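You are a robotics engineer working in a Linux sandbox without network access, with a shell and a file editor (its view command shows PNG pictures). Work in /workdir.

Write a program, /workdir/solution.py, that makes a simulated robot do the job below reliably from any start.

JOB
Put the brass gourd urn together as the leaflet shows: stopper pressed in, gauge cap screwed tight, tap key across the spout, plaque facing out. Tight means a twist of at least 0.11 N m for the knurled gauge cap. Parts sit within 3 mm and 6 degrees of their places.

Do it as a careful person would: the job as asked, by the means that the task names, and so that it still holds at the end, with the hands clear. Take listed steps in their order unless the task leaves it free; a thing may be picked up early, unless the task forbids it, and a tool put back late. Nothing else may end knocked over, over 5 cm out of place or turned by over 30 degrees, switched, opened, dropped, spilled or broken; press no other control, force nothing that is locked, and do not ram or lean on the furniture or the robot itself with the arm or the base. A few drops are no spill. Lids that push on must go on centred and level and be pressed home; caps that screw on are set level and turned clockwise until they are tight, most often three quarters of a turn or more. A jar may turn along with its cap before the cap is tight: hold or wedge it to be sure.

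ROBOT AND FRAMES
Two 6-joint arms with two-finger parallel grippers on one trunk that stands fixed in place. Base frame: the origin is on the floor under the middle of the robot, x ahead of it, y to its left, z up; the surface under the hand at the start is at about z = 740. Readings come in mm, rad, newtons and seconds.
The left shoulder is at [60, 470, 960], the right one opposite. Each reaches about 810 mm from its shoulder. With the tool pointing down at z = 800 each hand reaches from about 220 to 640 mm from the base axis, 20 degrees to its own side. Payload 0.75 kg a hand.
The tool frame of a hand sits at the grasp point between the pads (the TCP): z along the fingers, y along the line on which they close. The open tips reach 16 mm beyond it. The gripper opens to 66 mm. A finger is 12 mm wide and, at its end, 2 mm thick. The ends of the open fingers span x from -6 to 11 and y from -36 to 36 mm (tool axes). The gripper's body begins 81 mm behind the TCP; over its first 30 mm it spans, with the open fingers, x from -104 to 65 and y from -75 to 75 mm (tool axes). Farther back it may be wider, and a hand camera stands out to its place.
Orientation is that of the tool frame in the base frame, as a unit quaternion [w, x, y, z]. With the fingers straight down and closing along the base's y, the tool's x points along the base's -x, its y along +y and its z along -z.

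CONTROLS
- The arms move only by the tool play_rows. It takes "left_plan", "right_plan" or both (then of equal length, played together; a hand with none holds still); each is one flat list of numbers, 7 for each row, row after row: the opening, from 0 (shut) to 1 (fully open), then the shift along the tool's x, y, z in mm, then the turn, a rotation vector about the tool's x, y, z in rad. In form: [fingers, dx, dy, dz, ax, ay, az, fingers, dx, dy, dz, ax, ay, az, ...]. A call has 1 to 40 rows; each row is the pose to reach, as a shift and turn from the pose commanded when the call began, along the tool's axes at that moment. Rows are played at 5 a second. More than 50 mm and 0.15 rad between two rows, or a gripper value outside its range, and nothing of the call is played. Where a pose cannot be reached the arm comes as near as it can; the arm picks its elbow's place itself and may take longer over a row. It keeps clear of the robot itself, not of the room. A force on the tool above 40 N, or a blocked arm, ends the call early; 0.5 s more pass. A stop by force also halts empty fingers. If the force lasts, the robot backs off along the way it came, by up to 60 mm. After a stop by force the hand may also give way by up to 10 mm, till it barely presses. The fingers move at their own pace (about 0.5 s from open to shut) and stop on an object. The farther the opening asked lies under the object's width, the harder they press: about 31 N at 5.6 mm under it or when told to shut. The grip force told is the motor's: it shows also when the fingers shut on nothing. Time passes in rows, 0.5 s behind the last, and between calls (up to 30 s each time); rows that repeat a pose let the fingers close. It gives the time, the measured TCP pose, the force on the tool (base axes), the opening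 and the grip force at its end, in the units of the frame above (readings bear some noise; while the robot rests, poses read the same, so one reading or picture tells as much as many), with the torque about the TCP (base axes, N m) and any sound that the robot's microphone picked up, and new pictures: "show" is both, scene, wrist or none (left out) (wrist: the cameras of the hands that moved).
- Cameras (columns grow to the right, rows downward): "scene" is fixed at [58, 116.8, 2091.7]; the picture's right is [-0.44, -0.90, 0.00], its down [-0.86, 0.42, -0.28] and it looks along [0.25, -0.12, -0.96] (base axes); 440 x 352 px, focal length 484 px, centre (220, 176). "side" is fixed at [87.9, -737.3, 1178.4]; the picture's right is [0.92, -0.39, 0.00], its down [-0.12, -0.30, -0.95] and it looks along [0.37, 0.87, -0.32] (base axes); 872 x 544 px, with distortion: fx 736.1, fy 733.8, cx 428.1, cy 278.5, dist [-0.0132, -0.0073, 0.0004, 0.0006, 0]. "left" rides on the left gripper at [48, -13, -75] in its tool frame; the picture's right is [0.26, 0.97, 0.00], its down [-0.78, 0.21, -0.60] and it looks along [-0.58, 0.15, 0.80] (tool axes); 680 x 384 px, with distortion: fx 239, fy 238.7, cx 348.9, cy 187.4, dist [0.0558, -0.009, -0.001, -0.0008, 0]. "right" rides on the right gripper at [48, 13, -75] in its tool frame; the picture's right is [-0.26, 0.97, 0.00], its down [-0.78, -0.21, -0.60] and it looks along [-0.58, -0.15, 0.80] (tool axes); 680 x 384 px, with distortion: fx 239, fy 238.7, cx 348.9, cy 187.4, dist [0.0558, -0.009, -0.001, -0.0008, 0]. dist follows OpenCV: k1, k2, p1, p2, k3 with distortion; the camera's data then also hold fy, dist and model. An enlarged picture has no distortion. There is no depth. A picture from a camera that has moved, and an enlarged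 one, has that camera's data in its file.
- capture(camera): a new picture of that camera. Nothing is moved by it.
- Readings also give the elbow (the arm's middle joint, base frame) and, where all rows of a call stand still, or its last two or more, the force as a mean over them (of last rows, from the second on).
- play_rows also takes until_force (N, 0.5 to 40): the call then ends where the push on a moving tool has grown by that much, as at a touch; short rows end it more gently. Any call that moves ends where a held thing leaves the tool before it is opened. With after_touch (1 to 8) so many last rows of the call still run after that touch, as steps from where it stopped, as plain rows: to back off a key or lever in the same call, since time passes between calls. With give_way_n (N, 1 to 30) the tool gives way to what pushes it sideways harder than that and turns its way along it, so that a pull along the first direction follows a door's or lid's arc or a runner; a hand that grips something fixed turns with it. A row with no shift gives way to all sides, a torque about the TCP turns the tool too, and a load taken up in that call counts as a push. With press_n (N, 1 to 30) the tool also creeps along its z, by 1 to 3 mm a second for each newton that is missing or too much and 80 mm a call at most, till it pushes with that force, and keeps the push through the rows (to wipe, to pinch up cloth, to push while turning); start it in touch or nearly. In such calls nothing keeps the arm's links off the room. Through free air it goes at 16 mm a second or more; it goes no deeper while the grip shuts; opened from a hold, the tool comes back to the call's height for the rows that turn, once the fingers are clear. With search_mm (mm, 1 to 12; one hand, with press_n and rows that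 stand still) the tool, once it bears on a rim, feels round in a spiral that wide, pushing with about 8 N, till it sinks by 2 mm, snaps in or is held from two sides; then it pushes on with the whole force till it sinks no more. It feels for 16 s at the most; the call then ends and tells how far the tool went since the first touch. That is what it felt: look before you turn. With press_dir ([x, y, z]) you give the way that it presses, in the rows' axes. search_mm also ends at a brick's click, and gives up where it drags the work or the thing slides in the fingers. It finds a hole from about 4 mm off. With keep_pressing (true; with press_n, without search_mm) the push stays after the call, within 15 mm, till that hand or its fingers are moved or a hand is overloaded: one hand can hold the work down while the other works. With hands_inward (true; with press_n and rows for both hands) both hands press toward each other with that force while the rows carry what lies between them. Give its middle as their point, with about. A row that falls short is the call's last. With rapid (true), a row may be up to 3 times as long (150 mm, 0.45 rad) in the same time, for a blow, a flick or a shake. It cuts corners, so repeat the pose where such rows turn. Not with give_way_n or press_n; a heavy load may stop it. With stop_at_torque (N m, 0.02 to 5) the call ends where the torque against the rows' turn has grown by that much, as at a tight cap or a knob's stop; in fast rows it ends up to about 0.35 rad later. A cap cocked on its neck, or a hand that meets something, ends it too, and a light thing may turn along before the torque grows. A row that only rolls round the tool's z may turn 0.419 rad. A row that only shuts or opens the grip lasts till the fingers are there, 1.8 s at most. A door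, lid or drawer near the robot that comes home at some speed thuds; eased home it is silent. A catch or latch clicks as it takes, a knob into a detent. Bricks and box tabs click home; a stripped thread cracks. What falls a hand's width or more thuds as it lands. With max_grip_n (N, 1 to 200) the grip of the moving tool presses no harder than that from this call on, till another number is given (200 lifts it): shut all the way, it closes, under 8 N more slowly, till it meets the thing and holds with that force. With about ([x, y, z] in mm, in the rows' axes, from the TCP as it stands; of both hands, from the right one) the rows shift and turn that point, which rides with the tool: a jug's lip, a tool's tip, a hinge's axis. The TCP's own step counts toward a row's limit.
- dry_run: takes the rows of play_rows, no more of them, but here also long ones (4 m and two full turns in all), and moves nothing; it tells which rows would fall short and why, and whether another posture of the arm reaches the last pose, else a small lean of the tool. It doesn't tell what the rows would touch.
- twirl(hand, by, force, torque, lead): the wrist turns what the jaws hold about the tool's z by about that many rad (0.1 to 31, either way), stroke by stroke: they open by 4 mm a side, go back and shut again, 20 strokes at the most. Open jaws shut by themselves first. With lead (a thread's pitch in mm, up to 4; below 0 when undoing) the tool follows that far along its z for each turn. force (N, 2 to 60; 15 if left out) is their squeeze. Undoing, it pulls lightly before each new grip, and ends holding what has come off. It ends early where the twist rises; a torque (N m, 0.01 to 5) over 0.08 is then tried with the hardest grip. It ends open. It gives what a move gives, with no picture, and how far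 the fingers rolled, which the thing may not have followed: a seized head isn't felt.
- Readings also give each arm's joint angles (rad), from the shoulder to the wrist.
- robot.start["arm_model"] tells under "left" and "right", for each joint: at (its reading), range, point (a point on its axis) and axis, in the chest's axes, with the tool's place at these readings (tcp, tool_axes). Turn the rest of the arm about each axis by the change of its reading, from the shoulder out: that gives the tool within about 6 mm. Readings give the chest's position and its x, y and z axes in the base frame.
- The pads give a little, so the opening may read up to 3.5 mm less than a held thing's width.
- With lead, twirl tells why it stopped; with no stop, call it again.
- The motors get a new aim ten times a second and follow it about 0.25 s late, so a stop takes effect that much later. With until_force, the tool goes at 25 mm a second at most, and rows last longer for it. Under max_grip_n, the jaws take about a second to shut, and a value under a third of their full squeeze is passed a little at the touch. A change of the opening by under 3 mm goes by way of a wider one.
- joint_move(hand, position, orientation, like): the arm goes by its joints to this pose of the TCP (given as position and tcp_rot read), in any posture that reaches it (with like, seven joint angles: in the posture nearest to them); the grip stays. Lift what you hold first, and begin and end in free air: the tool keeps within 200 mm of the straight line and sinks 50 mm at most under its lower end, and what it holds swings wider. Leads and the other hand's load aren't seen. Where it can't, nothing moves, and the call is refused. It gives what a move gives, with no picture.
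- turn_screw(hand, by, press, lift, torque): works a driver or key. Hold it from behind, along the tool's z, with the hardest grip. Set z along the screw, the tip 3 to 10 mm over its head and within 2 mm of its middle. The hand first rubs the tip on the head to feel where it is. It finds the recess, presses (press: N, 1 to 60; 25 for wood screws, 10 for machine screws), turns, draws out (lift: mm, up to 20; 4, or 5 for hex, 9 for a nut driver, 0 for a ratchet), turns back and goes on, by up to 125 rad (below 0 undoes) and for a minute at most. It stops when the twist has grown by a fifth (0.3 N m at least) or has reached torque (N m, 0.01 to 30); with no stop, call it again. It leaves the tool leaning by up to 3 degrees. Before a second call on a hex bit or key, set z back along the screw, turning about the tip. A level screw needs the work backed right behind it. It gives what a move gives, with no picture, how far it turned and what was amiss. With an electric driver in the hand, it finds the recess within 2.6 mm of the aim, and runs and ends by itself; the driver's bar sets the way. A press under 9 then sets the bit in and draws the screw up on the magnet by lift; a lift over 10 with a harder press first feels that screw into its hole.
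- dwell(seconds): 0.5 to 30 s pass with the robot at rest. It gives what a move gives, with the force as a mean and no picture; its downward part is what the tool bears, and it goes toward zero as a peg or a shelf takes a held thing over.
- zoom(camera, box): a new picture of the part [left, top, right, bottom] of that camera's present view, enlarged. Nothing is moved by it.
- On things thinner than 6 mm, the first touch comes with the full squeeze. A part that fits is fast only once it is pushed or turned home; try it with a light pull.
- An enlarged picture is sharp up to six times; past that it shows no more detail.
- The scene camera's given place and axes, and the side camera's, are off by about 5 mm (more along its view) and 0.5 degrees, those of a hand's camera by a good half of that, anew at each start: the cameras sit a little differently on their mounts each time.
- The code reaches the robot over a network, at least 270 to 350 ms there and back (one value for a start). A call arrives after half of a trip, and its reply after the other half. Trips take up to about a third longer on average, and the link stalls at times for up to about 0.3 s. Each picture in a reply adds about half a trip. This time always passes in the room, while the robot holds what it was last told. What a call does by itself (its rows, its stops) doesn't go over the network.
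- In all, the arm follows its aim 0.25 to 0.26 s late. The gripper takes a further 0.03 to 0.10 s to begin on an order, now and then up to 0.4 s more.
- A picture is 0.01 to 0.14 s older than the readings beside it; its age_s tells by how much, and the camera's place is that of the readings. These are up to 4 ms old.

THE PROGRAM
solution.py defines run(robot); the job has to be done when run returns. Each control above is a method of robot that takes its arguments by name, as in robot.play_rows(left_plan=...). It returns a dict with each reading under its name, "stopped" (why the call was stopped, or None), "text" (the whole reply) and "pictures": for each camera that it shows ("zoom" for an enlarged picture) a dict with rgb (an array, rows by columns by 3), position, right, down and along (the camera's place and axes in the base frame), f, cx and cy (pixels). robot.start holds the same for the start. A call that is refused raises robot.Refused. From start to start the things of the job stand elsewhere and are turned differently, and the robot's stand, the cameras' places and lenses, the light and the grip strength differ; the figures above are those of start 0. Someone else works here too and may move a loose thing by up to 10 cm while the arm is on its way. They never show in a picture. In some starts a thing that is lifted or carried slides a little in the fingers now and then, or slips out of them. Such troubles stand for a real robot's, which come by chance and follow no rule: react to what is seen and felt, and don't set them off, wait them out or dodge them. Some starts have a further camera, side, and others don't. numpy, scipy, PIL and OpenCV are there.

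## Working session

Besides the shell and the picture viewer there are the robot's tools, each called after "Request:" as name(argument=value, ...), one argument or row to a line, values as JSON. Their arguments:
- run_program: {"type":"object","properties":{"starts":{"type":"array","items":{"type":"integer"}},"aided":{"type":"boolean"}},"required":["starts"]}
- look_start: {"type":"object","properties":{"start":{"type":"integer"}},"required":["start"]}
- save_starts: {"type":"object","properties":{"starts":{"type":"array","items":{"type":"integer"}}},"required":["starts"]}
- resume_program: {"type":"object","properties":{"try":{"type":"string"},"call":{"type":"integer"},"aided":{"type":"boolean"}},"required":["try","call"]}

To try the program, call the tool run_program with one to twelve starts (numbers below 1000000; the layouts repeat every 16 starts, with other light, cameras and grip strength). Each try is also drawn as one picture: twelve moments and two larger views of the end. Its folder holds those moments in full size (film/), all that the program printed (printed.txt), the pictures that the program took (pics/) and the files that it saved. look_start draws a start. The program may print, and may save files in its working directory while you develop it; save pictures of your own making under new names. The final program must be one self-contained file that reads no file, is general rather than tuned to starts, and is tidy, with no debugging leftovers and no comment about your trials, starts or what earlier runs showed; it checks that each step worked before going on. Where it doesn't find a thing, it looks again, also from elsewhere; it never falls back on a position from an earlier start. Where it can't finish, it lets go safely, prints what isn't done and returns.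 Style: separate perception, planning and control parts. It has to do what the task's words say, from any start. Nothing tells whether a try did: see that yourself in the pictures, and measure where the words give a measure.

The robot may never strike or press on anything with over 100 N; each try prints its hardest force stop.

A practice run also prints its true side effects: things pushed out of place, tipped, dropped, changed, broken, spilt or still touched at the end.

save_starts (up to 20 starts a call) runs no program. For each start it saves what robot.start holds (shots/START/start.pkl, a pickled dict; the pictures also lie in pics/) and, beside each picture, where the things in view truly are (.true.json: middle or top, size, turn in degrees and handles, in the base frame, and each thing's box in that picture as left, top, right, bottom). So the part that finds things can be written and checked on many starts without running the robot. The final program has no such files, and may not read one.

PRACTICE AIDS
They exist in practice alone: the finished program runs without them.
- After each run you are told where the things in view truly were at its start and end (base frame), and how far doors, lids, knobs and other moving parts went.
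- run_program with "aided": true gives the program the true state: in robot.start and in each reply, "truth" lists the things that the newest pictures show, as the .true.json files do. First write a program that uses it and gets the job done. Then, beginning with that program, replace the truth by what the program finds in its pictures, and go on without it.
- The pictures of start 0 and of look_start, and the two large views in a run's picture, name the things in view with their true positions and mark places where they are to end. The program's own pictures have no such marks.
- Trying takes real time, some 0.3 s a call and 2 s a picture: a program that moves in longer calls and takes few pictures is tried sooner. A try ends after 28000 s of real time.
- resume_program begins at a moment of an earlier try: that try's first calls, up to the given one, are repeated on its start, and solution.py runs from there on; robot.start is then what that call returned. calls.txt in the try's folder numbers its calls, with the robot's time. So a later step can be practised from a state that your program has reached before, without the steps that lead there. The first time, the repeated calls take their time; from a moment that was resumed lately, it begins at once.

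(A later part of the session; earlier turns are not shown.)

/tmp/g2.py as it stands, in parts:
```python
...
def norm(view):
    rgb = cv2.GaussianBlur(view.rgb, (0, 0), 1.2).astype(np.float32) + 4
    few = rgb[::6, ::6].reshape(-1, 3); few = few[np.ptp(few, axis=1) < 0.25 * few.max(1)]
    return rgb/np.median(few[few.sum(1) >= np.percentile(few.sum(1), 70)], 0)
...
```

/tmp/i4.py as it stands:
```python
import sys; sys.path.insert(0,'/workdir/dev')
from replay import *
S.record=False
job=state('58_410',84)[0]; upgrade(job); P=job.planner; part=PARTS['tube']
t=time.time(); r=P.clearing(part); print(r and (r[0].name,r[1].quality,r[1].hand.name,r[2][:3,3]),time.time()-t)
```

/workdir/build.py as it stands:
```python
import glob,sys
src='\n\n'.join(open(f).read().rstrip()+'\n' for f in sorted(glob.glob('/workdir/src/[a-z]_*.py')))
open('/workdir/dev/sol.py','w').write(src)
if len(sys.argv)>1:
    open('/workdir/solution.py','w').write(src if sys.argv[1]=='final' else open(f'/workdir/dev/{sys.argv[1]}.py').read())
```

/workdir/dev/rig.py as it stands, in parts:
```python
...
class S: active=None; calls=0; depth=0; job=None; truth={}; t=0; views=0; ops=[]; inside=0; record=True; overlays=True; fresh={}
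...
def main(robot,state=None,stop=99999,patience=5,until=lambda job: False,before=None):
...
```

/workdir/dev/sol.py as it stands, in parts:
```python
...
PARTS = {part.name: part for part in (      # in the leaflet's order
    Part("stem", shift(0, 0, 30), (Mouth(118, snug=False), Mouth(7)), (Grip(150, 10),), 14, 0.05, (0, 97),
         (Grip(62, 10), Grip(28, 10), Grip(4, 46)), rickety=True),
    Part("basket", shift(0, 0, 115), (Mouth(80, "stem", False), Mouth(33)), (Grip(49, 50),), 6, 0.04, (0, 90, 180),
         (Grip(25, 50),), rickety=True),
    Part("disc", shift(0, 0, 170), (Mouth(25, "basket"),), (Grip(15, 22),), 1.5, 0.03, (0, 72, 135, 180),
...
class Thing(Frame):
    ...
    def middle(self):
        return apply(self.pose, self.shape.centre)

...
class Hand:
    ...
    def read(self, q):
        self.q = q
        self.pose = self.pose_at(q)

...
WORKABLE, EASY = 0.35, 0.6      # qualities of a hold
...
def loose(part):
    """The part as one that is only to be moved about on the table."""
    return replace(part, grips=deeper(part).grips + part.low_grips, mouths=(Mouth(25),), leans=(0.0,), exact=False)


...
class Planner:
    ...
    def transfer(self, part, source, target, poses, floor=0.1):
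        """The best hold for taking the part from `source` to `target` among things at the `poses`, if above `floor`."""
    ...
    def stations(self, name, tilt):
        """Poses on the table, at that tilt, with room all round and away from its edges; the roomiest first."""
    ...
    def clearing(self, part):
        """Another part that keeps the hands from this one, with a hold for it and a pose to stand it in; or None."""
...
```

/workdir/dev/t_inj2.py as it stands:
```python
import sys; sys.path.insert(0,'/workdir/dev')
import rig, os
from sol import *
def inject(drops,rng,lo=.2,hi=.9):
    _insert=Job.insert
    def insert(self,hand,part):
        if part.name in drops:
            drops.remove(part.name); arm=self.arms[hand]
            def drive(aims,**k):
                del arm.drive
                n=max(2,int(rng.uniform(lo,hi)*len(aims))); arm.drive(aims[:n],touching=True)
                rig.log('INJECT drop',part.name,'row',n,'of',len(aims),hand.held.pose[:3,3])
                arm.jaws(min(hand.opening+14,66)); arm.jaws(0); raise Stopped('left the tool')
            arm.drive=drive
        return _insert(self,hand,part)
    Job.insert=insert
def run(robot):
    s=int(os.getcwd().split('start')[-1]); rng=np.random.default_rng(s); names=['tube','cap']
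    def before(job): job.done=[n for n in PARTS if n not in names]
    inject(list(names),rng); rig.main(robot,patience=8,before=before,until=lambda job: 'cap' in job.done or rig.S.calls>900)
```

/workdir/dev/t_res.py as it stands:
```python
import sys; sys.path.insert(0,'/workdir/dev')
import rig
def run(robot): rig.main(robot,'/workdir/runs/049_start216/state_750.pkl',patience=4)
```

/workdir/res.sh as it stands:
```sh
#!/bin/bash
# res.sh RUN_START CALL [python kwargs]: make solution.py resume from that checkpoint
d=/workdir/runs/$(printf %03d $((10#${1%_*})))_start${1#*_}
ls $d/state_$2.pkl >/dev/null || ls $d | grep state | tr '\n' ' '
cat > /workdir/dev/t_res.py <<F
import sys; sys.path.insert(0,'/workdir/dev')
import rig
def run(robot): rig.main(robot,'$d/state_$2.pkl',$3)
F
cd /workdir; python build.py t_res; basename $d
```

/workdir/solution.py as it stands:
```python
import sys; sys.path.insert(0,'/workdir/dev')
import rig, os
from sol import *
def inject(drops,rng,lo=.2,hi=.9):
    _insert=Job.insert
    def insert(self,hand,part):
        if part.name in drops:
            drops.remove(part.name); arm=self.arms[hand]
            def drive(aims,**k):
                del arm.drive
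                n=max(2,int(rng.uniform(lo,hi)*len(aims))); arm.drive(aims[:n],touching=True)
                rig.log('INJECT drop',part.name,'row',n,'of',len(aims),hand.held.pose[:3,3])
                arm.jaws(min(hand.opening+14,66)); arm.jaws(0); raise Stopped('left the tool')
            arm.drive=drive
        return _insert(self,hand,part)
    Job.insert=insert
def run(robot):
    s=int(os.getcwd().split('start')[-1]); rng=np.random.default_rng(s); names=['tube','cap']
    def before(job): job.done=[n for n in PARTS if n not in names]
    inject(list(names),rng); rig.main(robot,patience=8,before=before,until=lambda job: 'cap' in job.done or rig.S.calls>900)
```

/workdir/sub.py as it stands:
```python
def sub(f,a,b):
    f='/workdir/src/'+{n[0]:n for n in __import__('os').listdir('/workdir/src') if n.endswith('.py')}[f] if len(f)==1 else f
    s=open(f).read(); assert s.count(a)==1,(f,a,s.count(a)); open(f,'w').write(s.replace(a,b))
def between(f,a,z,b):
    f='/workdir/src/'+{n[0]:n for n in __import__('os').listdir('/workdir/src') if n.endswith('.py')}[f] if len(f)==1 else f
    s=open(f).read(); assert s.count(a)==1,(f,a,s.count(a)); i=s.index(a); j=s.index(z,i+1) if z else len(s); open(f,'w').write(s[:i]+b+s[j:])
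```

```bash
cd /workdir; python - <<'E'
from sub import *
between('g','''    def clearing(self, part):''','''    # ---------------------------------------------------------------- routes''','''    def clearing(self, part):
        """Another part that keeps the hands from this one, with a hold for it and a pose to stand it in; or None."""
        poses, things = self.poses(), self.eyes.things
        source = poses[part.name]
        for other in PARTS.values():
            apart = np.linalg.norm(things[other.name].middle() - things[part.name].middle())
            if other is part or apart > 160 or things[other.name].parent is not self.eyes.table:
                continue
            for spot in self.stations(other.name, 0):
                hold = self.transfer(loose(other), poses[other.name], spot, poses, floor=WORKABLE)
                if hold.hand and self.transfer(loose(part), source, source, {**poses, other.name: spot}).hand:
                    return other, hold, spot
        return None

''')
E
python build.py; python /tmp/i4.py; ./res.sh 58_410 84 "patience=5,until=lambda job: 'tube' in job.done"
```

```text
('dome', np.float64(0.919916362233253), 'right', array([ 580., -240.,  740.])) 0.11623048782348633
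058_start410
```

Request:
resume_program(
  try="058_start410",
  call=84,
  aided=true,
)

```text
start 410: the program ran to its end; ended at 325 s after 90 calls; force stops 0; side effects: none; picture: runs/059_start410/film.png
truly, at the start (base frame, mm): brass gourd urn middle [436.0, -81.0, 814.0], turned -90.0 degrees; riser stem middle [506.0, 81.0, 822.0], turned -78.0 degrees; herb basket middle [405.0, 71.0, 767.0], turned 14.0 degrees; spreader disc middle [306.0, 98.0, 748.0], turned -73.0 degrees; brass dome middle [433.0, -266.0, 792.0], turned -69.0 degrees; tap key middle [284.0, -175.0, 767.0], turned -90.0 degrees; sight tube middle [284.0, -275.0, 789.0], turned 90.0 degrees; red tea plaque middle [284.0, 10.0, 766.0], turned -90.0 degrees; brass stopper middle [600.0, -123.0, 759.0], turned -40.0 degrees; knurled gauge cap middle [337.0, -314.0, 758.0], turned -140.0 degrees; yellow packet middle [324.0, 255.0, 749.0], turned -86.0 degrees; green packet middle [409.0, 255.0, 749.0], turned -90.0 degrees; blue packet middle [494.0, 255.0, 749.0], turned -94.0 degrees; gourd urn leaflet middle [770.0, -116.0, 873.0], turned -94.0 degrees; orange tin middle [579.0, 260.0, 749.0], turned -90.0 degrees; red gift box right front ear middle [339.0, 354.0, 741.0], turned to -0.0 degrees (shut 90.0, open 0.0)
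truly, at the end (base frame, mm): brass gourd urn middle [436.0, -81.0, 814.0], turned -90.0 degrees; riser stem middle [506.0, 81.0, 822.0], turned -78.0 degrees; herb basket middle [405.0, 71.0, 767.0], turned 14.0 degrees; spreader disc middle [306.0, 98.0, 748.0], turned -73.0 degrees; brass dome middle [574.0, -237.0, 792.0], turned -80.0 degrees; tap key middle [284.0, -175.0, 767.0], turned -90.0 degrees; sight tube middle [464.0, -172.0, 835.0], turned 129.0 degrees; red tea plaque middle [284.0, 10.0, 766.0], turned -90.0 degrees; brass stopper middle [600.0, -123.0, 759.0], turned -40.0 degrees; knurled gauge cap middle [337.0, -314.0, 758.0], turned -140.0 degrees; red gift box inner wall middle [285.0, 480.0, 741.0], turned to -0.0 degrees (shut 90.0, open 0.0); red gift box wall top middle [313.0, 480.0, 741.0], turned to -0.0 degrees (shut 90.0, open 0.0); red gift box front wall middle [341.0, 480.0, 741.0], turned to -0.0 degrees (shut 90.0, open 0.0); red gift box right front ear middle [339.0, 354.0, 741.0], turned to -0.0 degrees (shut 90.0, open 0.0); gourd urn leaflet middle [770.0, -116.0, 873.0], turned -94.0 degrees; yellow packet middle [324.0, 255.0, 749.0], turned -86.0 degrees
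truly, parts that move: red gift box right front ear turns from 90 (shut) to 0 (open) degrees: -0 at the start, -0 to -0 on the way, -0 at the end; red gift box inner wall turns from 90 (shut) to 0 (open) degrees: -0 at the start, -0 to -0 on the way, -0 at the end; red gift box wall top turns from 90 (shut) to 0 (open) degrees: -0 at the start, -0 to -0 on the way, -0 at the end; red gift box front wall turns from 90 (shut) to 0 (open) degrees: -0 at the start, -0 to -0 on the way, -0 at the end; red gift box right side turns from 90 (shut) to 0 (open) degrees: 0 at the start, 0 to 0 on the way, 0 at the end
```

```bash
cd /workdir; rm -rf /tmp/src_059; cp -r src /tmp/src_059; python - <<'E'
s=open('dev/t_inj2.py').read()
s=s[:s.index('def run')]+'''def run(robot):
    s=int(os.getcwd().split('start')[-1]); rng=np.random.default_rng(s); names=[['stem','dome'],['basket','disc'],['stem','dome'],['basket','stopper']][s%4]
    last=names[-1]; inject(list(names),rng); rig.main(robot,patience=7,until=lambda job: last in job.done or rig.S.calls>700)
'''
open('dev/t_inj3.py','w').write(s)
E
python build.py t_inj3
```

```text
(no output)
```

Request:
run_program(
  starts=[412,413,414,415],
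  aided=true,
)

```text
start 412: the program ran to its end; ended at 856 s after 435 calls; force stops 0; side effects: ur dome on the floor; picture: runs/060_start412/film.png
truly, at the start (base frame, mm): brass gourd urn middle [487.0, 113.0, 814.0], turned -87.0 degrees; riser stem middle [547.0, 314.0, 822.0], turned -135.0 degrees; herb basket middle [322.0, 83.0, 767.0], turned -102.0 degrees; spreader disc middle [457.0, 287.0, 748.0], turned 33.0 degrees; brass dome middle [590.0, -100.0, 792.0], turned 85.0 degrees; tap key middle [334.0, -25.0, 767.0], turned -90.0 degrees; sight tube middle [334.0, -125.0, 789.0], turned 90.0 degrees; red tea plaque middle [334.0, 160.0, 766.0], turned -90.0 degrees; brass stopper middle [451.0, -105.0, 759.0], turned -2.0 degrees; knurled gauge cap middle [402.0, -42.0, 758.0], turned -4.0 degrees; yellow packet middle [374.0, 405.0, 749.0], turned -86.0 degrees; green packet middle [459.0, 405.0, 749.0], turned -90.0 degrees
truly, at the end (base frame, mm): brass gourd urn middle [487.0, 113.0, 814.0], turned -87.0 degrees; riser stem middle [515.0, 121.0, 852.0], turned -175.0 degrees; herb basket middle [515.0, 120.0, 882.0], turned -10.0 degrees; spreader disc middle [515.0, 121.0, 918.0], turned 97.0 degrees; brass dome middle [-235.0, -585.0, 42.0], turned -156.0 degrees; tap key middle [334.0, -25.0, 767.0], turned -90.0 degrees; sight tube middle [334.0, -125.0, 789.0], turned 90.0 degrees; red tea plaque middle [334.0, 160.0, 766.0], turned -90.0 degrees; brass stopper middle [451.0, -105.0, 759.0], turned -2.0 degrees; knurled gauge cap middle [402.0, -42.0, 758.0], turned -4.0 degrees; yellow packet middle [374.0, 405.0, 749.0], turned -86.0 degrees; red gift box right front ear middle [389.0, 504.0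, 741.0], turned to -0.0 degrees (shut 90.0, open 0.0); green packet middle [459.0, 405.0, 749.0], turned -90.0 degrees; red gift box inner wall middle [335.0, 630.0, 741.0], turned to -0.0 degrees (shut 90.0, open 0.0); red gift box wall top middle [363.0, 630.0, 741.0], turned to -0.0 degrees (shut 90.0, open 0.0); red gift box right side middle [484.0, 504.0, 741.0], turned to 0.0 degrees (shut 90.0, open 0.0)
truly, parts that move: red gift box right front ear turns from 90 (shut) to 0 (open) degrees: -0 at the start, -0 to -0 on the way, -0 at the end; red gift box inner wall turns from 90 (shut) to 0 (open) degrees: -0 at the start, -0 to -0 on the way, -0 at the end; red gift box right side turns from 90 (shut) to 0 (open) degrees: 0 at the start, 0 to 0 on the way, 0 at the end; red gift box wall top turns from 90 (shut) to 0 (open) degrees: -0 at the start, -0 to -0 on the way, -0 at the end; red gift box right back ear turns from 90 (shut) to 0 (open) degrees: 0 at the start, 0 to 0 on the way, 0 at the end
Setback: left the tool
Setback: left the tool
Giving up: the dome is nowhere to be seen
Not done: dome, stopper, key, tube, cap, plaque

start 413: the program ran to its end; ended at 468 s after 302 calls; force stops 0; side effects: none; picture: runs/060_start413/film.png
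truly, at the start (base frame, mm): brass gourd urn middle [428.0, 3.0, 814.0], turned -93.0 degrees; riser stem middle [326.0, 193.0, 822.0], turned -138.0 degrees; herb basket middle [464.0, 164.0, 767.0], turned 155.0 degrees; spreader disc middle [421.0, 265.0, 748.0], turned -71.0 degrees; brass dome middle [480.0, -179.0, 792.0], turned -180.0 degrees; tap key middle [284.0, -75.0, 767.0], turned -90.0 degrees; sight tube middle [284.0, -175.0, 789.0], turned 90.0 degrees; red tea plaque middle [284.0, 110.0, 766.0], turned -90.0 degrees; brass stopper middle [592.0, -42.0, 759.0], turned -72.0 degrees; knurled gauge cap middle [384.0, -205.0, 758.0], turned -45.0 degrees; yellow packet middle [324.0, 355.0, 749.0], turned -86.0 degrees; green packet middle [409.0, 355.0, 749.0], turned -90.0 degrees; blue packet middle [494.0, 355.0, 749.0], turned -94.0 degrees; orange tin middle [579.0, 360.0, 749.0], turned -90.0 degrees; red gift box right front ear middle [339.0, 454.0, 741.0], turned to -0.0 degrees (shut 90.0, open 0.0)
truly, at the end (base frame, mm): brass gourd urn middle [428.0, 3.0, 814.0], turned -93.0 degrees; riser stem middle [456.0, 7.0, 852.0], turned 179.0 degrees; herb basket middle [456.0, 7.0, 882.0], turned -155.0 degrees; spreader disc middle [455.0, 8.0, 918.0], turned 58.0 degrees; brass dome middle [480.0, -179.0, 792.0], turned -180.0 degrees; tap key middle [284.0, -75.0, 767.0], turned -90.0 degrees; sight tube middle [284.0, -175.0, 789.0], turned 90.0 degrees; red tea plaque middle [284.0, 110.0, 766.0], turned -90.0 degrees; brass stopper middle [592.0, -42.0, 759.0], turned -72.0 degrees; knurled gauge cap middle [384.0, -205.0, 758.0], turned -45.0 degrees; gourd urn leaflet middle [774.0, -15.0, 873.0], turned -94.0 degrees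; blue packet middle [494.0, 355.0, 749.0], turned -94.0 degrees; green packet middle [409.0, 355.0, 749.0], turned -90.0 degrees; yellow packet middle [324.0, 355.0, 749.0], turned -86.0 degrees; orange tin middle [579.0, 360.0, 749.0], turned -90.0 degrees
truly, parts that move: red gift box right front ear turns from 90 (shut) to 0 (open) degrees: -0 at the start, -0 to -0 on the way, -0 at the end; red gift box inner wall turns from 90 (shut) to 0 (open) degrees: -0 at the start, -0 to -0 on the way, -0 at the end; red gift box wall top turns from 90 (shut) to 0 (open) degrees: -0 at the start, -0 to -0 on the way, -0 at the end; red gift box right side turns from 90 (shut) to 0 (open) degrees: 0 at the start, 0 to 0 on the way, 0 at the end; red gift box right back ear turns from 90 (shut) to 0 (open) degrees: 0 at the start, 0 to 0 on the way, 0 at the end
Setback: left the tool
Setback: left the tool

start 414: the program ran to its end; ended at 987 s after 488 calls; force stops 0; side effects: ur dome on the floor; picture: runs/060_start414/film.png
truly, at the start (base frame, mm): brass gourd urn middle [467.0, 37.0, 814.0], turned 91.0 degrees; riser stem middle [437.0, 254.0, 822.0], turned -90.0 degrees; herb basket middle [512.0, 209.0, 767.0], turned 108.0 degrees; spreader disc middle [311.0, 180.0, 748.0], turned 10.0 degrees; brass dome middle [550.0, -165.0, 792.0], turned 174.0 degrees; tap key middle [284.0, -75.0, 767.0], turned -90.0 degrees; sight tube middle [284.0, -175.0, 789.0], turned 90.0 degrees; red tea plaque middle [284.0, 110.0, 766.0], turned -90.0 degrees; brass stopper middle [446.0, -192.0, 759.0], turned 169.0 degrees; knurled gauge cap middle [347.0, -133.0, 758.0], turned -31.0 degrees; yellow packet middle [324.0, 355.0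, 749.0], turned -86.0 degrees; green packet middle [409.0, 355.0, 749.0], turned -90.0 degrees; blue packet middle [494.0, 355.0, 749.0], turned -94.0 degrees; gourd urn leaflet middle [723.0, 60.0, 873.0], turned -88.0 degrees; orange tin middle [579.0, 360.0, 749.0], turned -90.0 degrees
truly, at the end (base frame, mm): brass gourd urn middle [467.0, 37.0, 814.0], turned 91.0 degrees; riser stem middle [438.0, 30.0, 852.0], turned 96.0 degrees; herb basket middle [439.0, 29.0, 882.0], turned 168.0 degrees; spreader disc middle [439.0, 29.0, 918.0], turned 16.0 degrees; brass dome middle [772.0, -2610.0, 42.0], turned -39.0 degrees; tap key middle [284.0, -75.0, 767.0], turned -90.0 degrees; sight tube middle [284.0, -175.0, 789.0], turned 90.0 degrees; red tea plaque middle [284.0, 110.0, 766.0], turned -90.0 degrees; brass stopper middle [446.0, -192.0, 759.0], turned 169.0 degrees; knurled gauge cap middle [347.0, -133.0, 758.0], turned -31.0 degrees; yellow packet middle [324.0, 355.0, 749.0], turned -86.0 degrees; red gift box right front ear middle [339.0, 454.0, 741.0], turned to -0.0 degrees (shut 90.0, open 0.0); green packet middle [409.0, 355.0, 749.0], turned -90.0 degrees; red gift box inner wall middle [285.0, 580.0, 741.0], turned to -0.0 degrees (shut 90.0, open 0.0); red gift box wall top middle [313.0, 580.0, 741.0], turned to -0.0 degrees (shut 90.0, open 0.0); red gift box right side middle [434.0, 454.0, 741.0], turned to 0.0 degrees (shut 90.0, open 0.0)
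truly, parts that move: red gift box right front ear turns from 90 (shut) to 0 (open) degrees: -0 at the start, -0 to -0 on the way, -0 at the end; red gift box inner wall turns from 90 (shut) to 0 (open) degrees: -0 at the start, -0 to -0 on the way, -0 at the end; red gift box wall top turns from 90 (shut) to 0 (open) degrees: -0 at the start, -0 to -0 on the way, -0 at the end; red gift box right side turns from 90 (shut) to 0 (open) degrees: 0 at the start, 0 to 0 on the way, 0 at the end; red gift box right back ear turns from 90 (shut) to 0 (open) degrees: 0 at the start, 0 to 0 on the way, 0 at the end; red gift box front wall turns from 90 (shut) to 0 (open) degrees: -0 at the start, -0 to -0 on the way, -0 at the end; red gift box right lid wing turns from 90 (shut) to 0 (open) degrees: 0 at the start, 0 to 0 on the way, 0 at the end
Setback: left the tool
Setback: left the tool
Giving up: the dome is nowhere to be seen
Not done: dome, stopper, key, tube, cap, plaque

start 415: the program ran to its end; ended at 1684 s after 651 calls; force stops 0; side effects: ur basket on the floor; picture: runs/060_start415/film.png
truly, at the start (base frame, mm): brass gourd urn middle [501.0, 66.0, 814.0], turned -91.0 degrees; riser stem middle [546.0, 273.0, 822.0], turned 7.0 degrees; herb basket middle [468.0, 253.0, 767.0], turned 36.0 degrees; spreader disc middle [382.0, 263.0, 748.0], turned -85.0 degrees; brass dome middle [579.0, -111.0, 792.0], turned 94.0 degrees; tap key middle [334.0, -25.0, 767.0], turned -90.0 degrees; sight tube middle [334.0, -125.0, 789.0], turned 90.0 degrees; red tea plaque middle [334.0, 160.0, 766.0], turned -90.0 degrees; brass stopper middle [398.0, -99.0, 759.0], turned 148.0 degrees; knurled gauge cap middle [396.0, -157.0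, 758.0], turned 74.0 degrees; yellow packet middle [374.0, 405.0, 749.0], turned -86.0 degrees; green packet middle [459.0, 405.0, 749.0], turned -90.0 degrees; blue packet middle [544.0, 405.0, 749.0], turned -94.0 degrees; orange tin middle [629.0, 410.0, 749.0], turned -90.0 degrees; red gift box right front ear middle [389.0, 504.0, 741.0], turned to -0.0 degrees (shut 90.0, open 0.0); red gift box right side middle [484.0, 504.0, 741.0], turned to 0.0 degrees (shut 90.0, open 0.0)
truly, at the end (base frame, mm): brass gourd urn middle [501.0, 66.0, 814.0], turned -91.0 degrees; riser stem middle [529.0, 72.0, 852.0], turned -54.0 degrees; herb basket middle [-349.0, 373.0, 25.0], turned 12.0 degrees; spreader disc middle [378.0, 265.0, 748.0], turned -83.0 degrees; brass dome middle [579.0, -111.0, 792.0], turned 94.0 degrees; tap key middle [334.0, -25.0, 767.0], turned -90.0 degrees; sight tube middle [334.0, -125.0, 789.0], turned 90.0 degrees; red tea plaque middle [334.0, 160.0, 766.0], turned -90.0 degrees; brass stopper middle [398.0, -99.0, 759.0], turned 148.0 degrees; knurled gauge cap middle [396.0, -157.0, 758.0], turned 74.0 degrees; yellow packet middle [374.0, 407.0, 749.0], turned -87.0 degrees; red gift box right front ear middle [389.0, 504.0, 741.0], turned to -0.0 degrees (shut 90.0, open 0.0); green packet middle [459.0, 405.0, 749.0], turned -90.0 degrees; red gift box inner wall middle [335.0, 630.0, 741.0], turned to -0.0 degrees (shut 90.0, open 0.0); red gift box wall top middle [363.0, 630.0, 741.0], turned to -0.0 degrees (shut 90.0, open 0.0); red gift box right side middle [484.0, 504.0, 741.0], turned to 0.0 degrees (shut 90.0, open 0.0)
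truly, parts that move: red gift box right front ear turns from 90 (shut) to 0 (open) degrees: -0 at the start, -0 to -0 on the way, -0 at the end; red gift box right side turns from 90 (shut) to 0 (open) degrees: 0 at the start, 0 to 0 on the way, 0 at the end; red gift box inner wall turns from 90 (shut) to 0 (open) degrees: -0 at the start, -0 to -0 on the way, -0 at the end; red gift box wall top turns from 90 (shut) to 0 (open) degrees: -0 at the start, -0 to -0 on the way, -0 at the end; red gift box right back ear turns from 90 (shut) to 0 (open) degrees: 0 at the start, 0 to 0 on the way, 0 at the end; red gift box right lid wing turns from 90 (shut) to 0 (open) degrees: 0 at the start, 0 to 0 on the way, 0 at the end; red gift box front wall turns from 90 (shut) to 0 (open) degrees: -0 at the start, -0 to -0 on the way, -0 at the end
Setback: left the tool
Giving up: the basket is nowhere to be seen
Not done: basket, disc, dome, stopper, key, tube, cap, plaque
```

```bash
cd /workdir; for n in 60_412 60_413 60_414 60_415; do echo "== $n"; grep -E "INJECT|DONE|!!" runs/0${n/_/_start}/log.txt | cut -c1-75 | sed -E 's/ +/ /g; s/ seat.*//' | paste -s -d'|'; done; python build.py final; sed -n 1,60p solution.py; awk 'length>120' solution.py | wc -l; wc -l solution.py; python -m pyflakes solution.py 2>&1 | head; grep -n -i -E "open\(|pickle|truth|debug|trial|start [0-9]|TODO" solution.py
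```

```text
== 60_412
 44 INJECT drop stem row 15 of 22 [511.7 130.4 984.2]| 46 !! Stopped('left the tool')| 76 DONE stem| 139 DONE basket| 174 DONE disc| 225 INJECT drop dome row 13 of 24 [541.8 72.2 1003.]| 227 !! Stopped('left the tool')| 431 !! GiveUp('the dome is nowhere to be seen')
== 60_413
 111 DONE stem| 128 INJECT drop basket row 7 of 33 [474.6 139.5 811.4]| 130 !! Stopped('left the tool')| 221 DONE basket| 236 INJECT drop disc row 22 of 41 [479.9 122.2 889.]| 238 !! Stopped('left the tool')| 302 DONE disc
== 60_414
 48 INJECT drop stem row 18 of 36 [427.9 146.7 916.8]| 50 !! Stopped('left the tool')| 172 DONE stem| 227 DONE basket| 259 DONE disc| 277 INJECT drop dome row 14 of 24 [454.9 -45.7 944.6]| 279 !! Stopped('left the tool')| 484 !! GiveUp('the dome is nowhere to be seen')
== 60_415
 99 DONE stem| 114 INJECT drop basket row 21 of 29 [511.3 119.5 950.]| 116 !! Stopped('left the tool')| 647 !! GiveUp('the basket is nowhere to be seen')
"""Assembles the brass gourd urn with two arms, guided by their cameras."""
import copy
import heapq
import itertools
from dataclasses import dataclass, replace
from functools import cached_property, lru_cache, partial

import cv2
import numpy as np
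from scipy.spatial import ConvexHull, cKDTree

# ======================================================================
# Geometry: poses are 4 x 4 matrices, lengths mm, angles rad
# ======================================================================

UP = np.array([0.0, 0.0, 1.0])
DEG = np.pi / 180
CREASE, RIM, DARK_LINE, BRIGHT_LINE = range(4)      # kinds of edges


def unit(v):
    v = np.asarray(v, float)
    return v / np.maximum(np.linalg.norm(v, axis=-1, keepdims=True), 1e-12)


def rot(vector):
    return cv2.Rodrigues(np.asarray(vector, float))[0]


def rot_vector(R):
    w = 0.5 * np.array([R[2, 1] - R[1, 2], R[0, 2] - R[2, 0], R[1, 0] - R[0, 1]])
    sine, cosine = np.linalg.norm(w), 0.5 * (np.trace(R) - 1)
    if cosine < -0.99:
        return cv2.Rodrigues(np.ascontiguousarray(R))[0].ravel()
    return w if sine < 1e-9 else w * np.arctan2(sine, cosine) / sine


def rot_x(a):
    c, s = np.cos(a), np.sin(a)
    return np.array([[1, 0, 0], [0, c, -s], [0, s, c]])


def rot_y(a):
    c, s = np.cos(a), np.sin(a)
    return np.array([[c, 0, s], [0, 1, 0], [-s, 0, c]])


def rot_z(a):
    c, s = np.cos(a), np.sin(a)
    return np.array([[c, -s, 0], [s, c, 0], [0, 0, 1]])


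def pose(R=None, p=(0, 0, 0)):
    T = np.eye(4)
    if R is not None:
        T[:3, :3] = R
    T[:3, 3] = p
    return T


0
2926 solution.py
python3.13: No module named pyflakes
```

```bash
cd /workdir; ls; wc -l solution.py; cat src/[a-z]_*.py | diff - solution.py | head; cat chk.py | head -60
```

```text
build.py
chk.py
dev
lg.sh
lo.sh
m.py
mont.py
pics
res.sh
runs
shots
show.py
solution.py
src
start0
sub.py
summ.py
v0000.jpg
2926 solution.py
322a323,324
> 
> 
528a531,532
> 
> 
600a605,606
> 
> 
789a796,797
"""usage: python chk.py name urn(x y yaw) stem(x y z) basket disc dome key(x y z yaw) tube plaque(x y z yaw) stopper cap"""
import sys,re,numpy as np
def chk(name,text):
    d={m[0].split()[-1]:(np.array([float(v) for v in m[1:4]]),float(m[4])) for m in re.findall(r'([a-z ]+) middle \[([-\d.]+), ([-\d.]+), ([-\d.]+)\], turned ([-\d.]+)',text)}
    u,yaw=d['urn']; a=np.radians(yaw); R=np.array([[np.cos(a),-np.sin(a)],[np.sin(a),np.cos(a)]])
    ax=u[:2]-R@[6.5,-28.5]
    want=dict(stem=(0,0,852),basket=(0,0,882),disc=(0,0,918),dome=(0,0,928),stopper=(0,0,990),key=(0,-98.5,807),tube=(96.5,0,835),cap=(96.5,0,869),plaque=(-70.9,-70.9,774))
    out=[]
    for k,w in want.items():
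        if k not in d: out.append(f'{k}:?'); continue
        p,y=d[k]; e=np.linalg.norm(R.T@(p[:2]-ax)-w[:2]); s=f'{k}:{e:.1f}/{p[2]-w[2]:+.0f}'
        if k=='key': s+=f'/{(y-yaw+90)%180-90:+.0f}deg'
        if k=='plaque': s+=f'/{(y-yaw+45+180)%360-180:+.0f}deg'
        out.append(s)
    print(name,' '.join(out))
for line in sys.stdin:
    if line.strip(): chk(*line.split(' ',1))
```

Request:
run_program(
  starts=[328,329,330,331],
)

```text
start 328: the program ran to its end; ended at 1146 s after 660 calls; force stops 0; side effects: none; picture: runs/061_start328/film.png
truly, at the start (base frame, mm): brass gourd urn middle [438.0, -30.0, 814.0], turned -81.0 degrees; riser stem middle [538.0, 186.0, 822.0], turned -116.0 degrees; herb basket middle [454.0, 144.0, 767.0], turned -102.0 degrees; spreader disc middle [352.0, 189.0, 748.0], turned 34.0 degrees; brass dome middle [527.0, -231.0, 792.0], turned 90.0 degrees; tap key middle [284.0, -125.0, 767.0], turned -90.0 degrees; sight tube middle [284.0, -225.0, 789.0], turned 90.0 degrees; red tea plaque middle [284.0, 60.0, 766.0], turned -90.0 degrees; brass stopper middle [426.0, -233.0, 759.0], turned -50.0 degrees; knurled gauge cap middle [358.0, -192.0, 758.0], turned -170.0 degrees; yellow packet middle [324.0, 305.0, 749.0], turned -86.0 degrees; green packet middle [409.0, 305.0, 749.0], turned -90.0 degrees; blue packet middle [494.0, 305.0, 749.0], turned -94.0 degrees; red gift box right front ear middle [339.0, 404.0, 741.0], turned to -0.0 degrees (shut 90.0, open 0.0); orange tin middle [579.0, 310.0, 749.0], turned -90.0 degrees; red gift box right side middle [434.0, 404.0, 741.0], turned to 0.0 degrees (shut 90.0, open 0.0)
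truly, at the end (base frame, mm): brass gourd urn middle [454.0, -43.0, 814.0], turned -71.0 degrees; riser stem middle [478.0, -29.0, 852.0], turned -138.0 degrees; herb basket middle [479.0, -29.0, 882.0], turned -154.0 degrees; spreader disc middle [478.0, -29.0, 918.0], turned -19.0 degrees; brass dome middle [479.0, -28.0, 928.0], turned 148.0 degrees; tap key middle [386.0, -60.0, 807.0], turned -72.0 degrees; sight tube middle [509.0, -119.0, 835.0], turned 148.0 degrees; red tea plaque middle [389.0, 15.0, 774.0], turned -116.0 degrees; brass stopper middle [479.0, -28.0, 990.0], turned -51.0 degrees; knurled gauge cap middle [510.0, -119.0, 869.0], turned 137.0 degrees; red gift box right front ear middle [339.0, 404.0, 741.0], turned to -0.0 degrees (shut 90.0, open 0.0); red gift box inner wall middle [285.0, 530.0, 741.0], turned to -0.0 degrees (shut 90.0, open 0.0); red gift box wall top middle [313.0, 530.0, 741.0], turned to -0.0 degrees (shut 90.0, open 0.0); red gift box front wall middle [341.0, 530.0, 741.0], turned to -0.0 degrees (shut 90.0, open 0.0); yellow packet middle [324.0, 305.0, 749.0], turned -86.0 degrees; red gift box right side middle [434.0, 404.0, 741.0], turned to 0.0 degrees (shut 90.0, open 0.0)
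truly, parts that move: red gift box right front ear turns from 90 (shut) to 0 (open) degrees: -0 at the start, -0 to -0 on the way, -0 at the end; red gift box right side turns from 90 (shut) to 0 (open) degrees: 0 at the start, 0 to 0 on the way, 0 at the end; red gift box inner wall turns from 90 (shut) to 0 (open) degrees: -0 at the start, -0 to -0 on the way, -0 at the end; red gift box wall top turns from 90 (shut) to 0 (open) degrees: -0 at the start, -0 to -0 on the way, -0 at the end; red gift box front wall turns from 90 (shut) to 0 (open) degrees: -0 at the start, -0 to -0 on the way, -0 at the end; red gift box right back ear turns from 90 (shut) to 0 (open) degrees: 0 at the start, 0 to 0 on the way, 0 at the end
The urn is put together.

start 329: the program ran to its end; ended at 1257 s after 738 calls; force stops 0; side effects: none; picture: runs/061_start329/film.png
truly, at the start (base frame, mm): brass gourd urn middle [520.0, 113.0, 814.0], turned -172.0 degrees; riser stem middle [611.0, 298.0, 822.0], turned 108.0 degrees; herb basket middle [486.0, 293.0, 767.0], turned 7.0 degrees; spreader disc middle [385.0, 367.0, 748.0], turned 165.0 degrees; brass dome middle [524.0, -76.0, 792.0], turned -171.0 degrees; tap key middle [334.0, 25.0, 767.0], turned -90.0 degrees; sight tube middle [334.0, -75.0, 789.0], turned 90.0 degrees; red tea plaque middle [334.0, 210.0, 766.0], turned -90.0 degrees; brass stopper middle [345.0, 90.0, 759.0], turned 77.0 degrees; knurled gauge cap middle [286.0, 111.0, 758.0], turned 106.0 degrees; yellow packet middle [374.0, 455.0, 749.0], turned -86.0 degrees; green packet middle [459.0, 455.0, 749.0], turned -90.0 degrees
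truly, at the end (base frame, mm): brass gourd urn middle [488.0, 101.0, 814.0], turned -145.0 degrees; riser stem middle [509.0, 81.0, 852.0], turned 112.0 degrees; herb basket middle [509.0, 80.0, 882.0], turned 97.0 degrees; spreader disc middle [509.0, 81.0, 918.0], turned 68.0 degrees; brass dome middle [509.0, 81.0, 928.0], turned -78.0 degrees; tap key middle [453.0, 161.0, 807.0], turned -145.0 degrees; sight tube middle [431.0, 25.0, 835.0], turned 104.0 degrees; red tea plaque middle [527.0, 179.0, 774.0], turned 170.0 degrees; brass stopper middle [509.0, 81.0, 990.0], turned 1.0 degrees; knurled gauge cap middle [431.0, 26.0, 869.0], turned 74.0 degrees; yellow packet middle [374.0, 455.0, 749.0], turned -86.0 degrees; red gift box right front ear middle [389.0, 554.0, 741.0], turned to -0.0 degrees (shut 90.0, open 0.0); green packet middle [459.0, 455.0, 749.0], turned -90.0 degrees; red gift box right side middle [484.0, 554.0, 741.0], turned to 0.0 degrees (shut 90.0, open 0.0); blue packet middle [544.0, 455.0, 749.0], turned -94.0 degrees; red gift box inner wall middle [335.0, 680.0, 741.0], turned to -0.0 degrees (shut 90.0, open 0.0)
truly, parts that move: red gift box right front ear turns from 90 (shut) to 0 (open) degrees: -0 at the start, -0 to -0 on the way, -0 at the end; red gift box right side turns from 90 (shut) to 0 (open) degrees: 0 at the start, 0 to 0 on the way, 0 at the end; red gift box inner wall turns from 90 (shut) to 0 (open) degrees: -0 at the start, -0 to -0 on the way, -0 at the end; red gift box right back ear turns from 90 (shut) to 0 (open) degrees: 0 at the start, 0 to 0 on the way, 0 at the end; red gift box right lid wing turns from 90 (shut) to 0 (open) degrees: 0 at the start, 0 to 0 on the way, 0 at the end
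Setback: stopped in row 5 (left hand): the held thing left the tool; the commanded pose is now the measured one
Setback: the disc is not where it should be
The urn is put together.

start 330: the program ran to its end; ended at 1081 s after 632 calls; force stops 0; side effects: none; picture: runs/061_start330/film.png
truly, at the start (base frame, mm): brass gourd urn middle [436.0, -81.0, 814.0], turned -90.0 degrees; riser stem middle [506.0, 82.0, 822.0], turned -77.0 degrees; herb basket middle [405.0, 71.0, 767.0], turned 14.0 degrees; spreader disc middle [305.0, 98.0, 748.0], turned -73.0 degrees; brass dome middle [433.0, -266.0, 792.0], turned -69.0 degrees; tap key middle [284.0, -175.0, 767.0], turned -90.0 degrees; sight tube middle [284.0, -275.0, 789.0], turned 90.0 degrees; red tea plaque middle [284.0, 10.0, 766.0], turned -90.0 degrees; brass stopper middle [600.0, -123.0, 759.0], turned -40.0 degrees; knurled gauge cap middle [337.0, -314.0, 758.0], turned -140.0 degrees; yellow packet middle [324.0, 255.0, 749.0], turned -86.0 degrees; green packet middle [409.0, 255.0, 749.0], turned -90.0 degrees; blue packet middle [494.0, 255.0, 749.0], turned -94.0 degrees; red gift box right front ear middle [339.0, 354.0, 741.0], turned to -0.0 degrees (shut 90.0, open 0.0); orange tin middle [579.0, 260.0, 749.0], turned -90.0 degrees; red gift box right side middle [434.0, 354.0, 741.0], turned to 0.0 degrees (shut 90.0, open 0.0)
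truly, at the end (base frame, mm): brass gourd urn middle [434.0, -84.0, 814.0], turned -95.0 degrees; riser stem middle [461.0, -80.0, 852.0], turned -154.0 degrees; herb basket middle [462.0, -80.0, 882.0], turned 79.0 degrees; spreader disc middle [462.0, -80.0, 918.0], turned -78.0 degrees; brass dome middle [463.0, -80.0, 928.0], turned -123.0 degrees; tap key middle [365.0, -71.0, 807.0], turned -94.0 degrees; sight tube middle [454.0, -175.0, 835.0], turned -54.0 degrees; red tea plaque middle [398.0, -5.0, 774.0], turned -140.0 degrees; brass stopper middle [463.0, -80.0, 990.0], turned -15.0 degrees; knurled gauge cap middle [454.0, -176.0, 869.0], turned 177.0 degrees; red gift box inner wall middle [285.0, 480.0, 741.0], turned to -0.0 degrees (shut 90.0, open 0.0); red gift box wall top middle [312.0, 480.0, 741.0], turned to -0.0 degrees (shut 90.0, open 0.0); red gift box front wall middle [340.0, 480.0, 741.0], turned to -0.0 degrees (shut 90.0, open 0.0); red gift box right front ear middle [339.0, 354.0, 741.0], turned to -0.0 degrees (shut 90.0, open 0.0); red gift box middle [434.0, 480.0, 741.0], turned -90.0 degrees; yellow packet middle [324.0, 255.0, 749.0], turned -86.0 degrees
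truly, parts that move: red gift box right front ear turns from 90 (shut) to 0 (open) degrees: -0 at the start, -0 to -0 on the way, -0 at the end; red gift box right side turns from 90 (shut) to 0 (open) degrees: 0 at the start, 0 to 0 on the way, 0 at the end; red gift box inner wall turns from 90 (shut) to 0 (open) degrees: -0 at the start, -0 to -0 on the way, -0 at the end; red gift box wall top turns from 90 (shut) to 0 (open) degrees: -0 at the start, -0 to -0 on the way, -0 at the end; red gift box front wall turns from 90 (shut) to 0 (open) degrees: -0 at the start, -0 to -0 on the way, -0 at the end
The urn is put together.

start 331: the program ran to its end; ended at 1208 s after 678 calls; force stops 0; side effects: none; picture: runs/061_start331/film.png
truly, at the start (base frame, mm): brass gourd urn middle [465.0, 18.0, 814.0], turned 180.0 degrees; riser stem middle [554.0, 221.0, 822.0], turned -26.0 degrees; herb basket middle [469.0, 226.0, 767.0], turned 52.0 degrees; spreader disc middle [375.0, 218.0, 748.0], turned 120.0 degrees; brass dome middle [570.0, -162.0, 792.0], turned -85.0 degrees; tap key middle [284.0, -75.0, 767.0], turned -90.0 degrees; sight tube middle [284.0, -175.0, 789.0], turned 90.0 degrees; red tea plaque middle [284.0, 110.0, 766.0], turned -90.0 degrees; brass stopper middle [437.0, -125.0, 759.0], turned 74.0 degrees; knurled gauge cap middle [356.0, -184.0, 758.0], turned -146.0 degrees; yellow packet middle [324.0, 355.0, 749.0], turned -86.0 degrees; green packet middle [409.0, 355.0, 749.0], turned -90.0 degrees; blue packet middle [494.0, 355.0, 749.0], turned -94.0 degrees; red gift box right front ear middle [339.0, 454.0, 741.0], turned to -0.0 degrees (shut 90.0, open 0.0); orange tin middle [579.0,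 360.0, 749.0], turned -90.0 degrees
truly, at the end (base frame, mm): brass gourd urn middle [417.0, 4.0, 814.0], turned -149.0 degrees; riser stem middle [437.0, -18.0, 852.0], turned -66.0 degrees; herb basket middle [438.0, -17.0, 882.0], turned 48.0 degrees; spreader disc middle [438.0, -18.0, 918.0], turned -177.0 degrees; brass dome middle [437.0, -18.0, 928.0], turned -88.0 degrees; tap key middle [387.0, 66.0, 808.0], turned -150.0 degrees; sight tube middle [353.0, -66.0, 835.0], turned 6.0 degrees; red tea plaque middle [462.0, 78.0, 774.0], turned 166.0 degrees; brass stopper middle [437.0, -18.0, 990.0], turned 41.0 degrees; knurled gauge cap middle [354.0, -67.0, 869.0], turned 78.0 degrees; yellow packet middle [324.0, 355.0, 749.0], turned -86.0 degrees; red gift box right front ear middle [339.0, 454.0, 741.0], turned to -0.0 degrees (shut 90.0, open 0.0); green packet middle [409.0, 355.0, 749.0], turned -90.0 degrees; red gift box inner wall middle [285.0, 580.0, 741.0], turned to -0.0 degrees (shut 90.0, open 0.0); red gift box wall top middle [313.0, 580.0, 741.0], turned to -0.0 degrees (shut 90.0, open 0.0); red gift box right side middle [434.0, 454.0, 741.0], turned to 0.0 degrees (shut 90.0, open 0.0)
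truly, parts that move: red gift box right front ear turns from 90 (shut) to 0 (open) degrees: -0 at the start, -0 to -0 on the way, -0 at the end; red gift box inner wall turns from 90 (shut) to 0 (open) degrees: -0 at the start, -0 to -0 on the way, -0 at the end; red gift box wall top turns from 90 (shut) to 0 (open) degrees: -0 at the start, -0 to -0 on the way, -0 at the end; red gift box right side turns from 90 (shut) to 0 (open) degrees: 0 at the start, 0 to 0 on the way, 0 at the end; red gift box right back ear turns from 90 (shut) to 0 (open) degrees: 0 at the start, 0 to 0 on the way, 0 at the end; red gift box right lid wing turns from 90 (shut) to 0 (open) degrees: 0 at the start, 0 to 0 on the way, 0 at the end
Setback: the disc is not where it should be
The urn is put together.
```

```bash
cd /workdir; python chk.py <<'E'
328 brass gourd urn middle [454.0, -43.0, 814.0], turned -71.0 degrees; riser stem middle [478.0, -29.0, 852.0], turned -138.0 degrees; herb basket middle [479.0, -29.0, 882.0], turned -154.0 degrees; spreader disc middle [478.0, -29.0, 918.0], turned -19.0 degrees; brass dome middle [479.0, -28.0, 928.0], turned 148.0 degrees; tap key middle [386.0, -60.0, 807.0], turned -72.0 degrees; sight tube middle [509.0, -119.0, 835.0], turned 148.0 degrees; red tea plaque middle [389.0, 15.0, 774.0], turned -116.0 degrees; brass stopper middle [479.0, -28.0, 990.0], turned -51.0 degrees; knurled gauge cap middle [510.0, -119.0, 869.0], turned 137.0 degrees
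329 brass gourd urn middle [488.0, 101.0, 814.0], turned -145.0 degrees; riser stem middle [509.0, 81.0, 852.0], turned 112.0 degrees; herb basket middle [509.0, 80.0, 882.0], turned 97.0 degrees; spreader disc middle [509.0, 81.0, 918.0], turned 68.0 degrees; brass dome middle [509.0, 81.0, 928.0], turned -78.0 degrees; tap key middle [453.0, 161.0, 807.0], turned -145.0 degrees; sight tube middle [431.0, 25.0, 835.0], turned 104.0 degrees; red tea plaque middle [527.0, 179.0, 774.0], turned 170.0 degrees; brass stopper middle [509.0, 81.0, 990.0], turned 1.0 degrees; knurled gauge cap middle [431.0, 26.0, 869.0], turned 74.0 degrees
330 brass gourd urn middle [434.0, -84.0, 814.0], turned -95.0 degrees; riser stem middle [461.0, -80.0, 852.0], turned -154.0 degrees; herb basket middle [462.0, -80.0, 882.0], turned 79.0 degrees; spreader disc middle [462.0, -80.0, 918.0], turned -78.0 degrees; brass dome middle [463.0, -80.0, 928.0], turned -123.0 degrees; tap key middle [365.0, -71.0, 807.0], turned -94.0 degrees; sight tube middle [454.0, -175.0, 835.0], turned -54.0 degrees; red tea plaque middle [398.0, -5.0, 774.0], turned -140.0 degrees; brass stopper middle [463.0, -80.0, 990.0], turned -15.0 degrees; knurled gauge cap middle [454.0, -176.0, 869.0], turned 177.0 degrees
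331 brass gourd urn middle [417.0, 4.0, 814.0], turned -149.0 degrees; riser stem middle [437.0, -18.0, 852.0], turned -66.0 degrees; herb basket middle [438.0, -17.0, 882.0], turned 48.0 degrees; spreader disc middle [438.0, -18.0, 918.0], turned -177.0 degrees; brass dome middle [437.0, -18.0, 928.0], turned -88.0 degrees; tap key middle [387.0, 66.0, 808.0], turned -150.0 degrees; sight tube middle [353.0, -66.0, 835.0], turned 6.0 degrees; red tea plaque middle [462.0, 78.0, 774.0], turned 166.0 degrees; brass stopper middle [437.0, -18.0, 990.0], turned 41.0 degrees; knurled gauge cap middle [354.0, -67.0, 869.0], turned 78.0 degrees
E
for s in 328 329 330 331; do echo == $s; cat runs/061_start$s/printed.txt; done
```

```text
328 stem:1.6/+0 basket:1.4/+0 disc:1.6/+0 dome:0.5/+0 stopper:0.5/+0 key:0.5/+0/-1deg tube:1.3/+0 cap:0.3/+0 plaque:1.4/+0/+0deg
329 stem:0.8/+0 basket:1.5/+0 disc:0.8/+0 dome:0.8/+0 stopper:0.8/+0 key:1.1/+0/+0deg tube:1.1/+0 cap:0.4/+0 plaque:1.1/+0/+0deg
330 stem:2.0/+0 basket:1.0/+0 disc:1.0/+0 dome:0.0/+0 stopper:0.0/+0 key:0.5/+0/+1deg tube:1.3/+0 cap:0.6/+0 plaque:1.9/+0/+0deg
331 stem:1.0/+0 basket:0.8/+0 disc:1.2/+0 dome:1.0/+0 stopper:1.0/+0 key:1.4/+1/-1deg tube:1.7/+0 cap:0.6/+0 plaque:2.3/+0/+0deg
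== 328
The urn is put together.
== 329
Setback: stopped in row 5 (left hand): the held thing left the tool; the commanded pose is now the measured one
Setback: the disc is not where it should be
The urn is put together.
== 330
The urn is put together.
== 331
Setback: the disc is not where it should be
The urn is put together.
```

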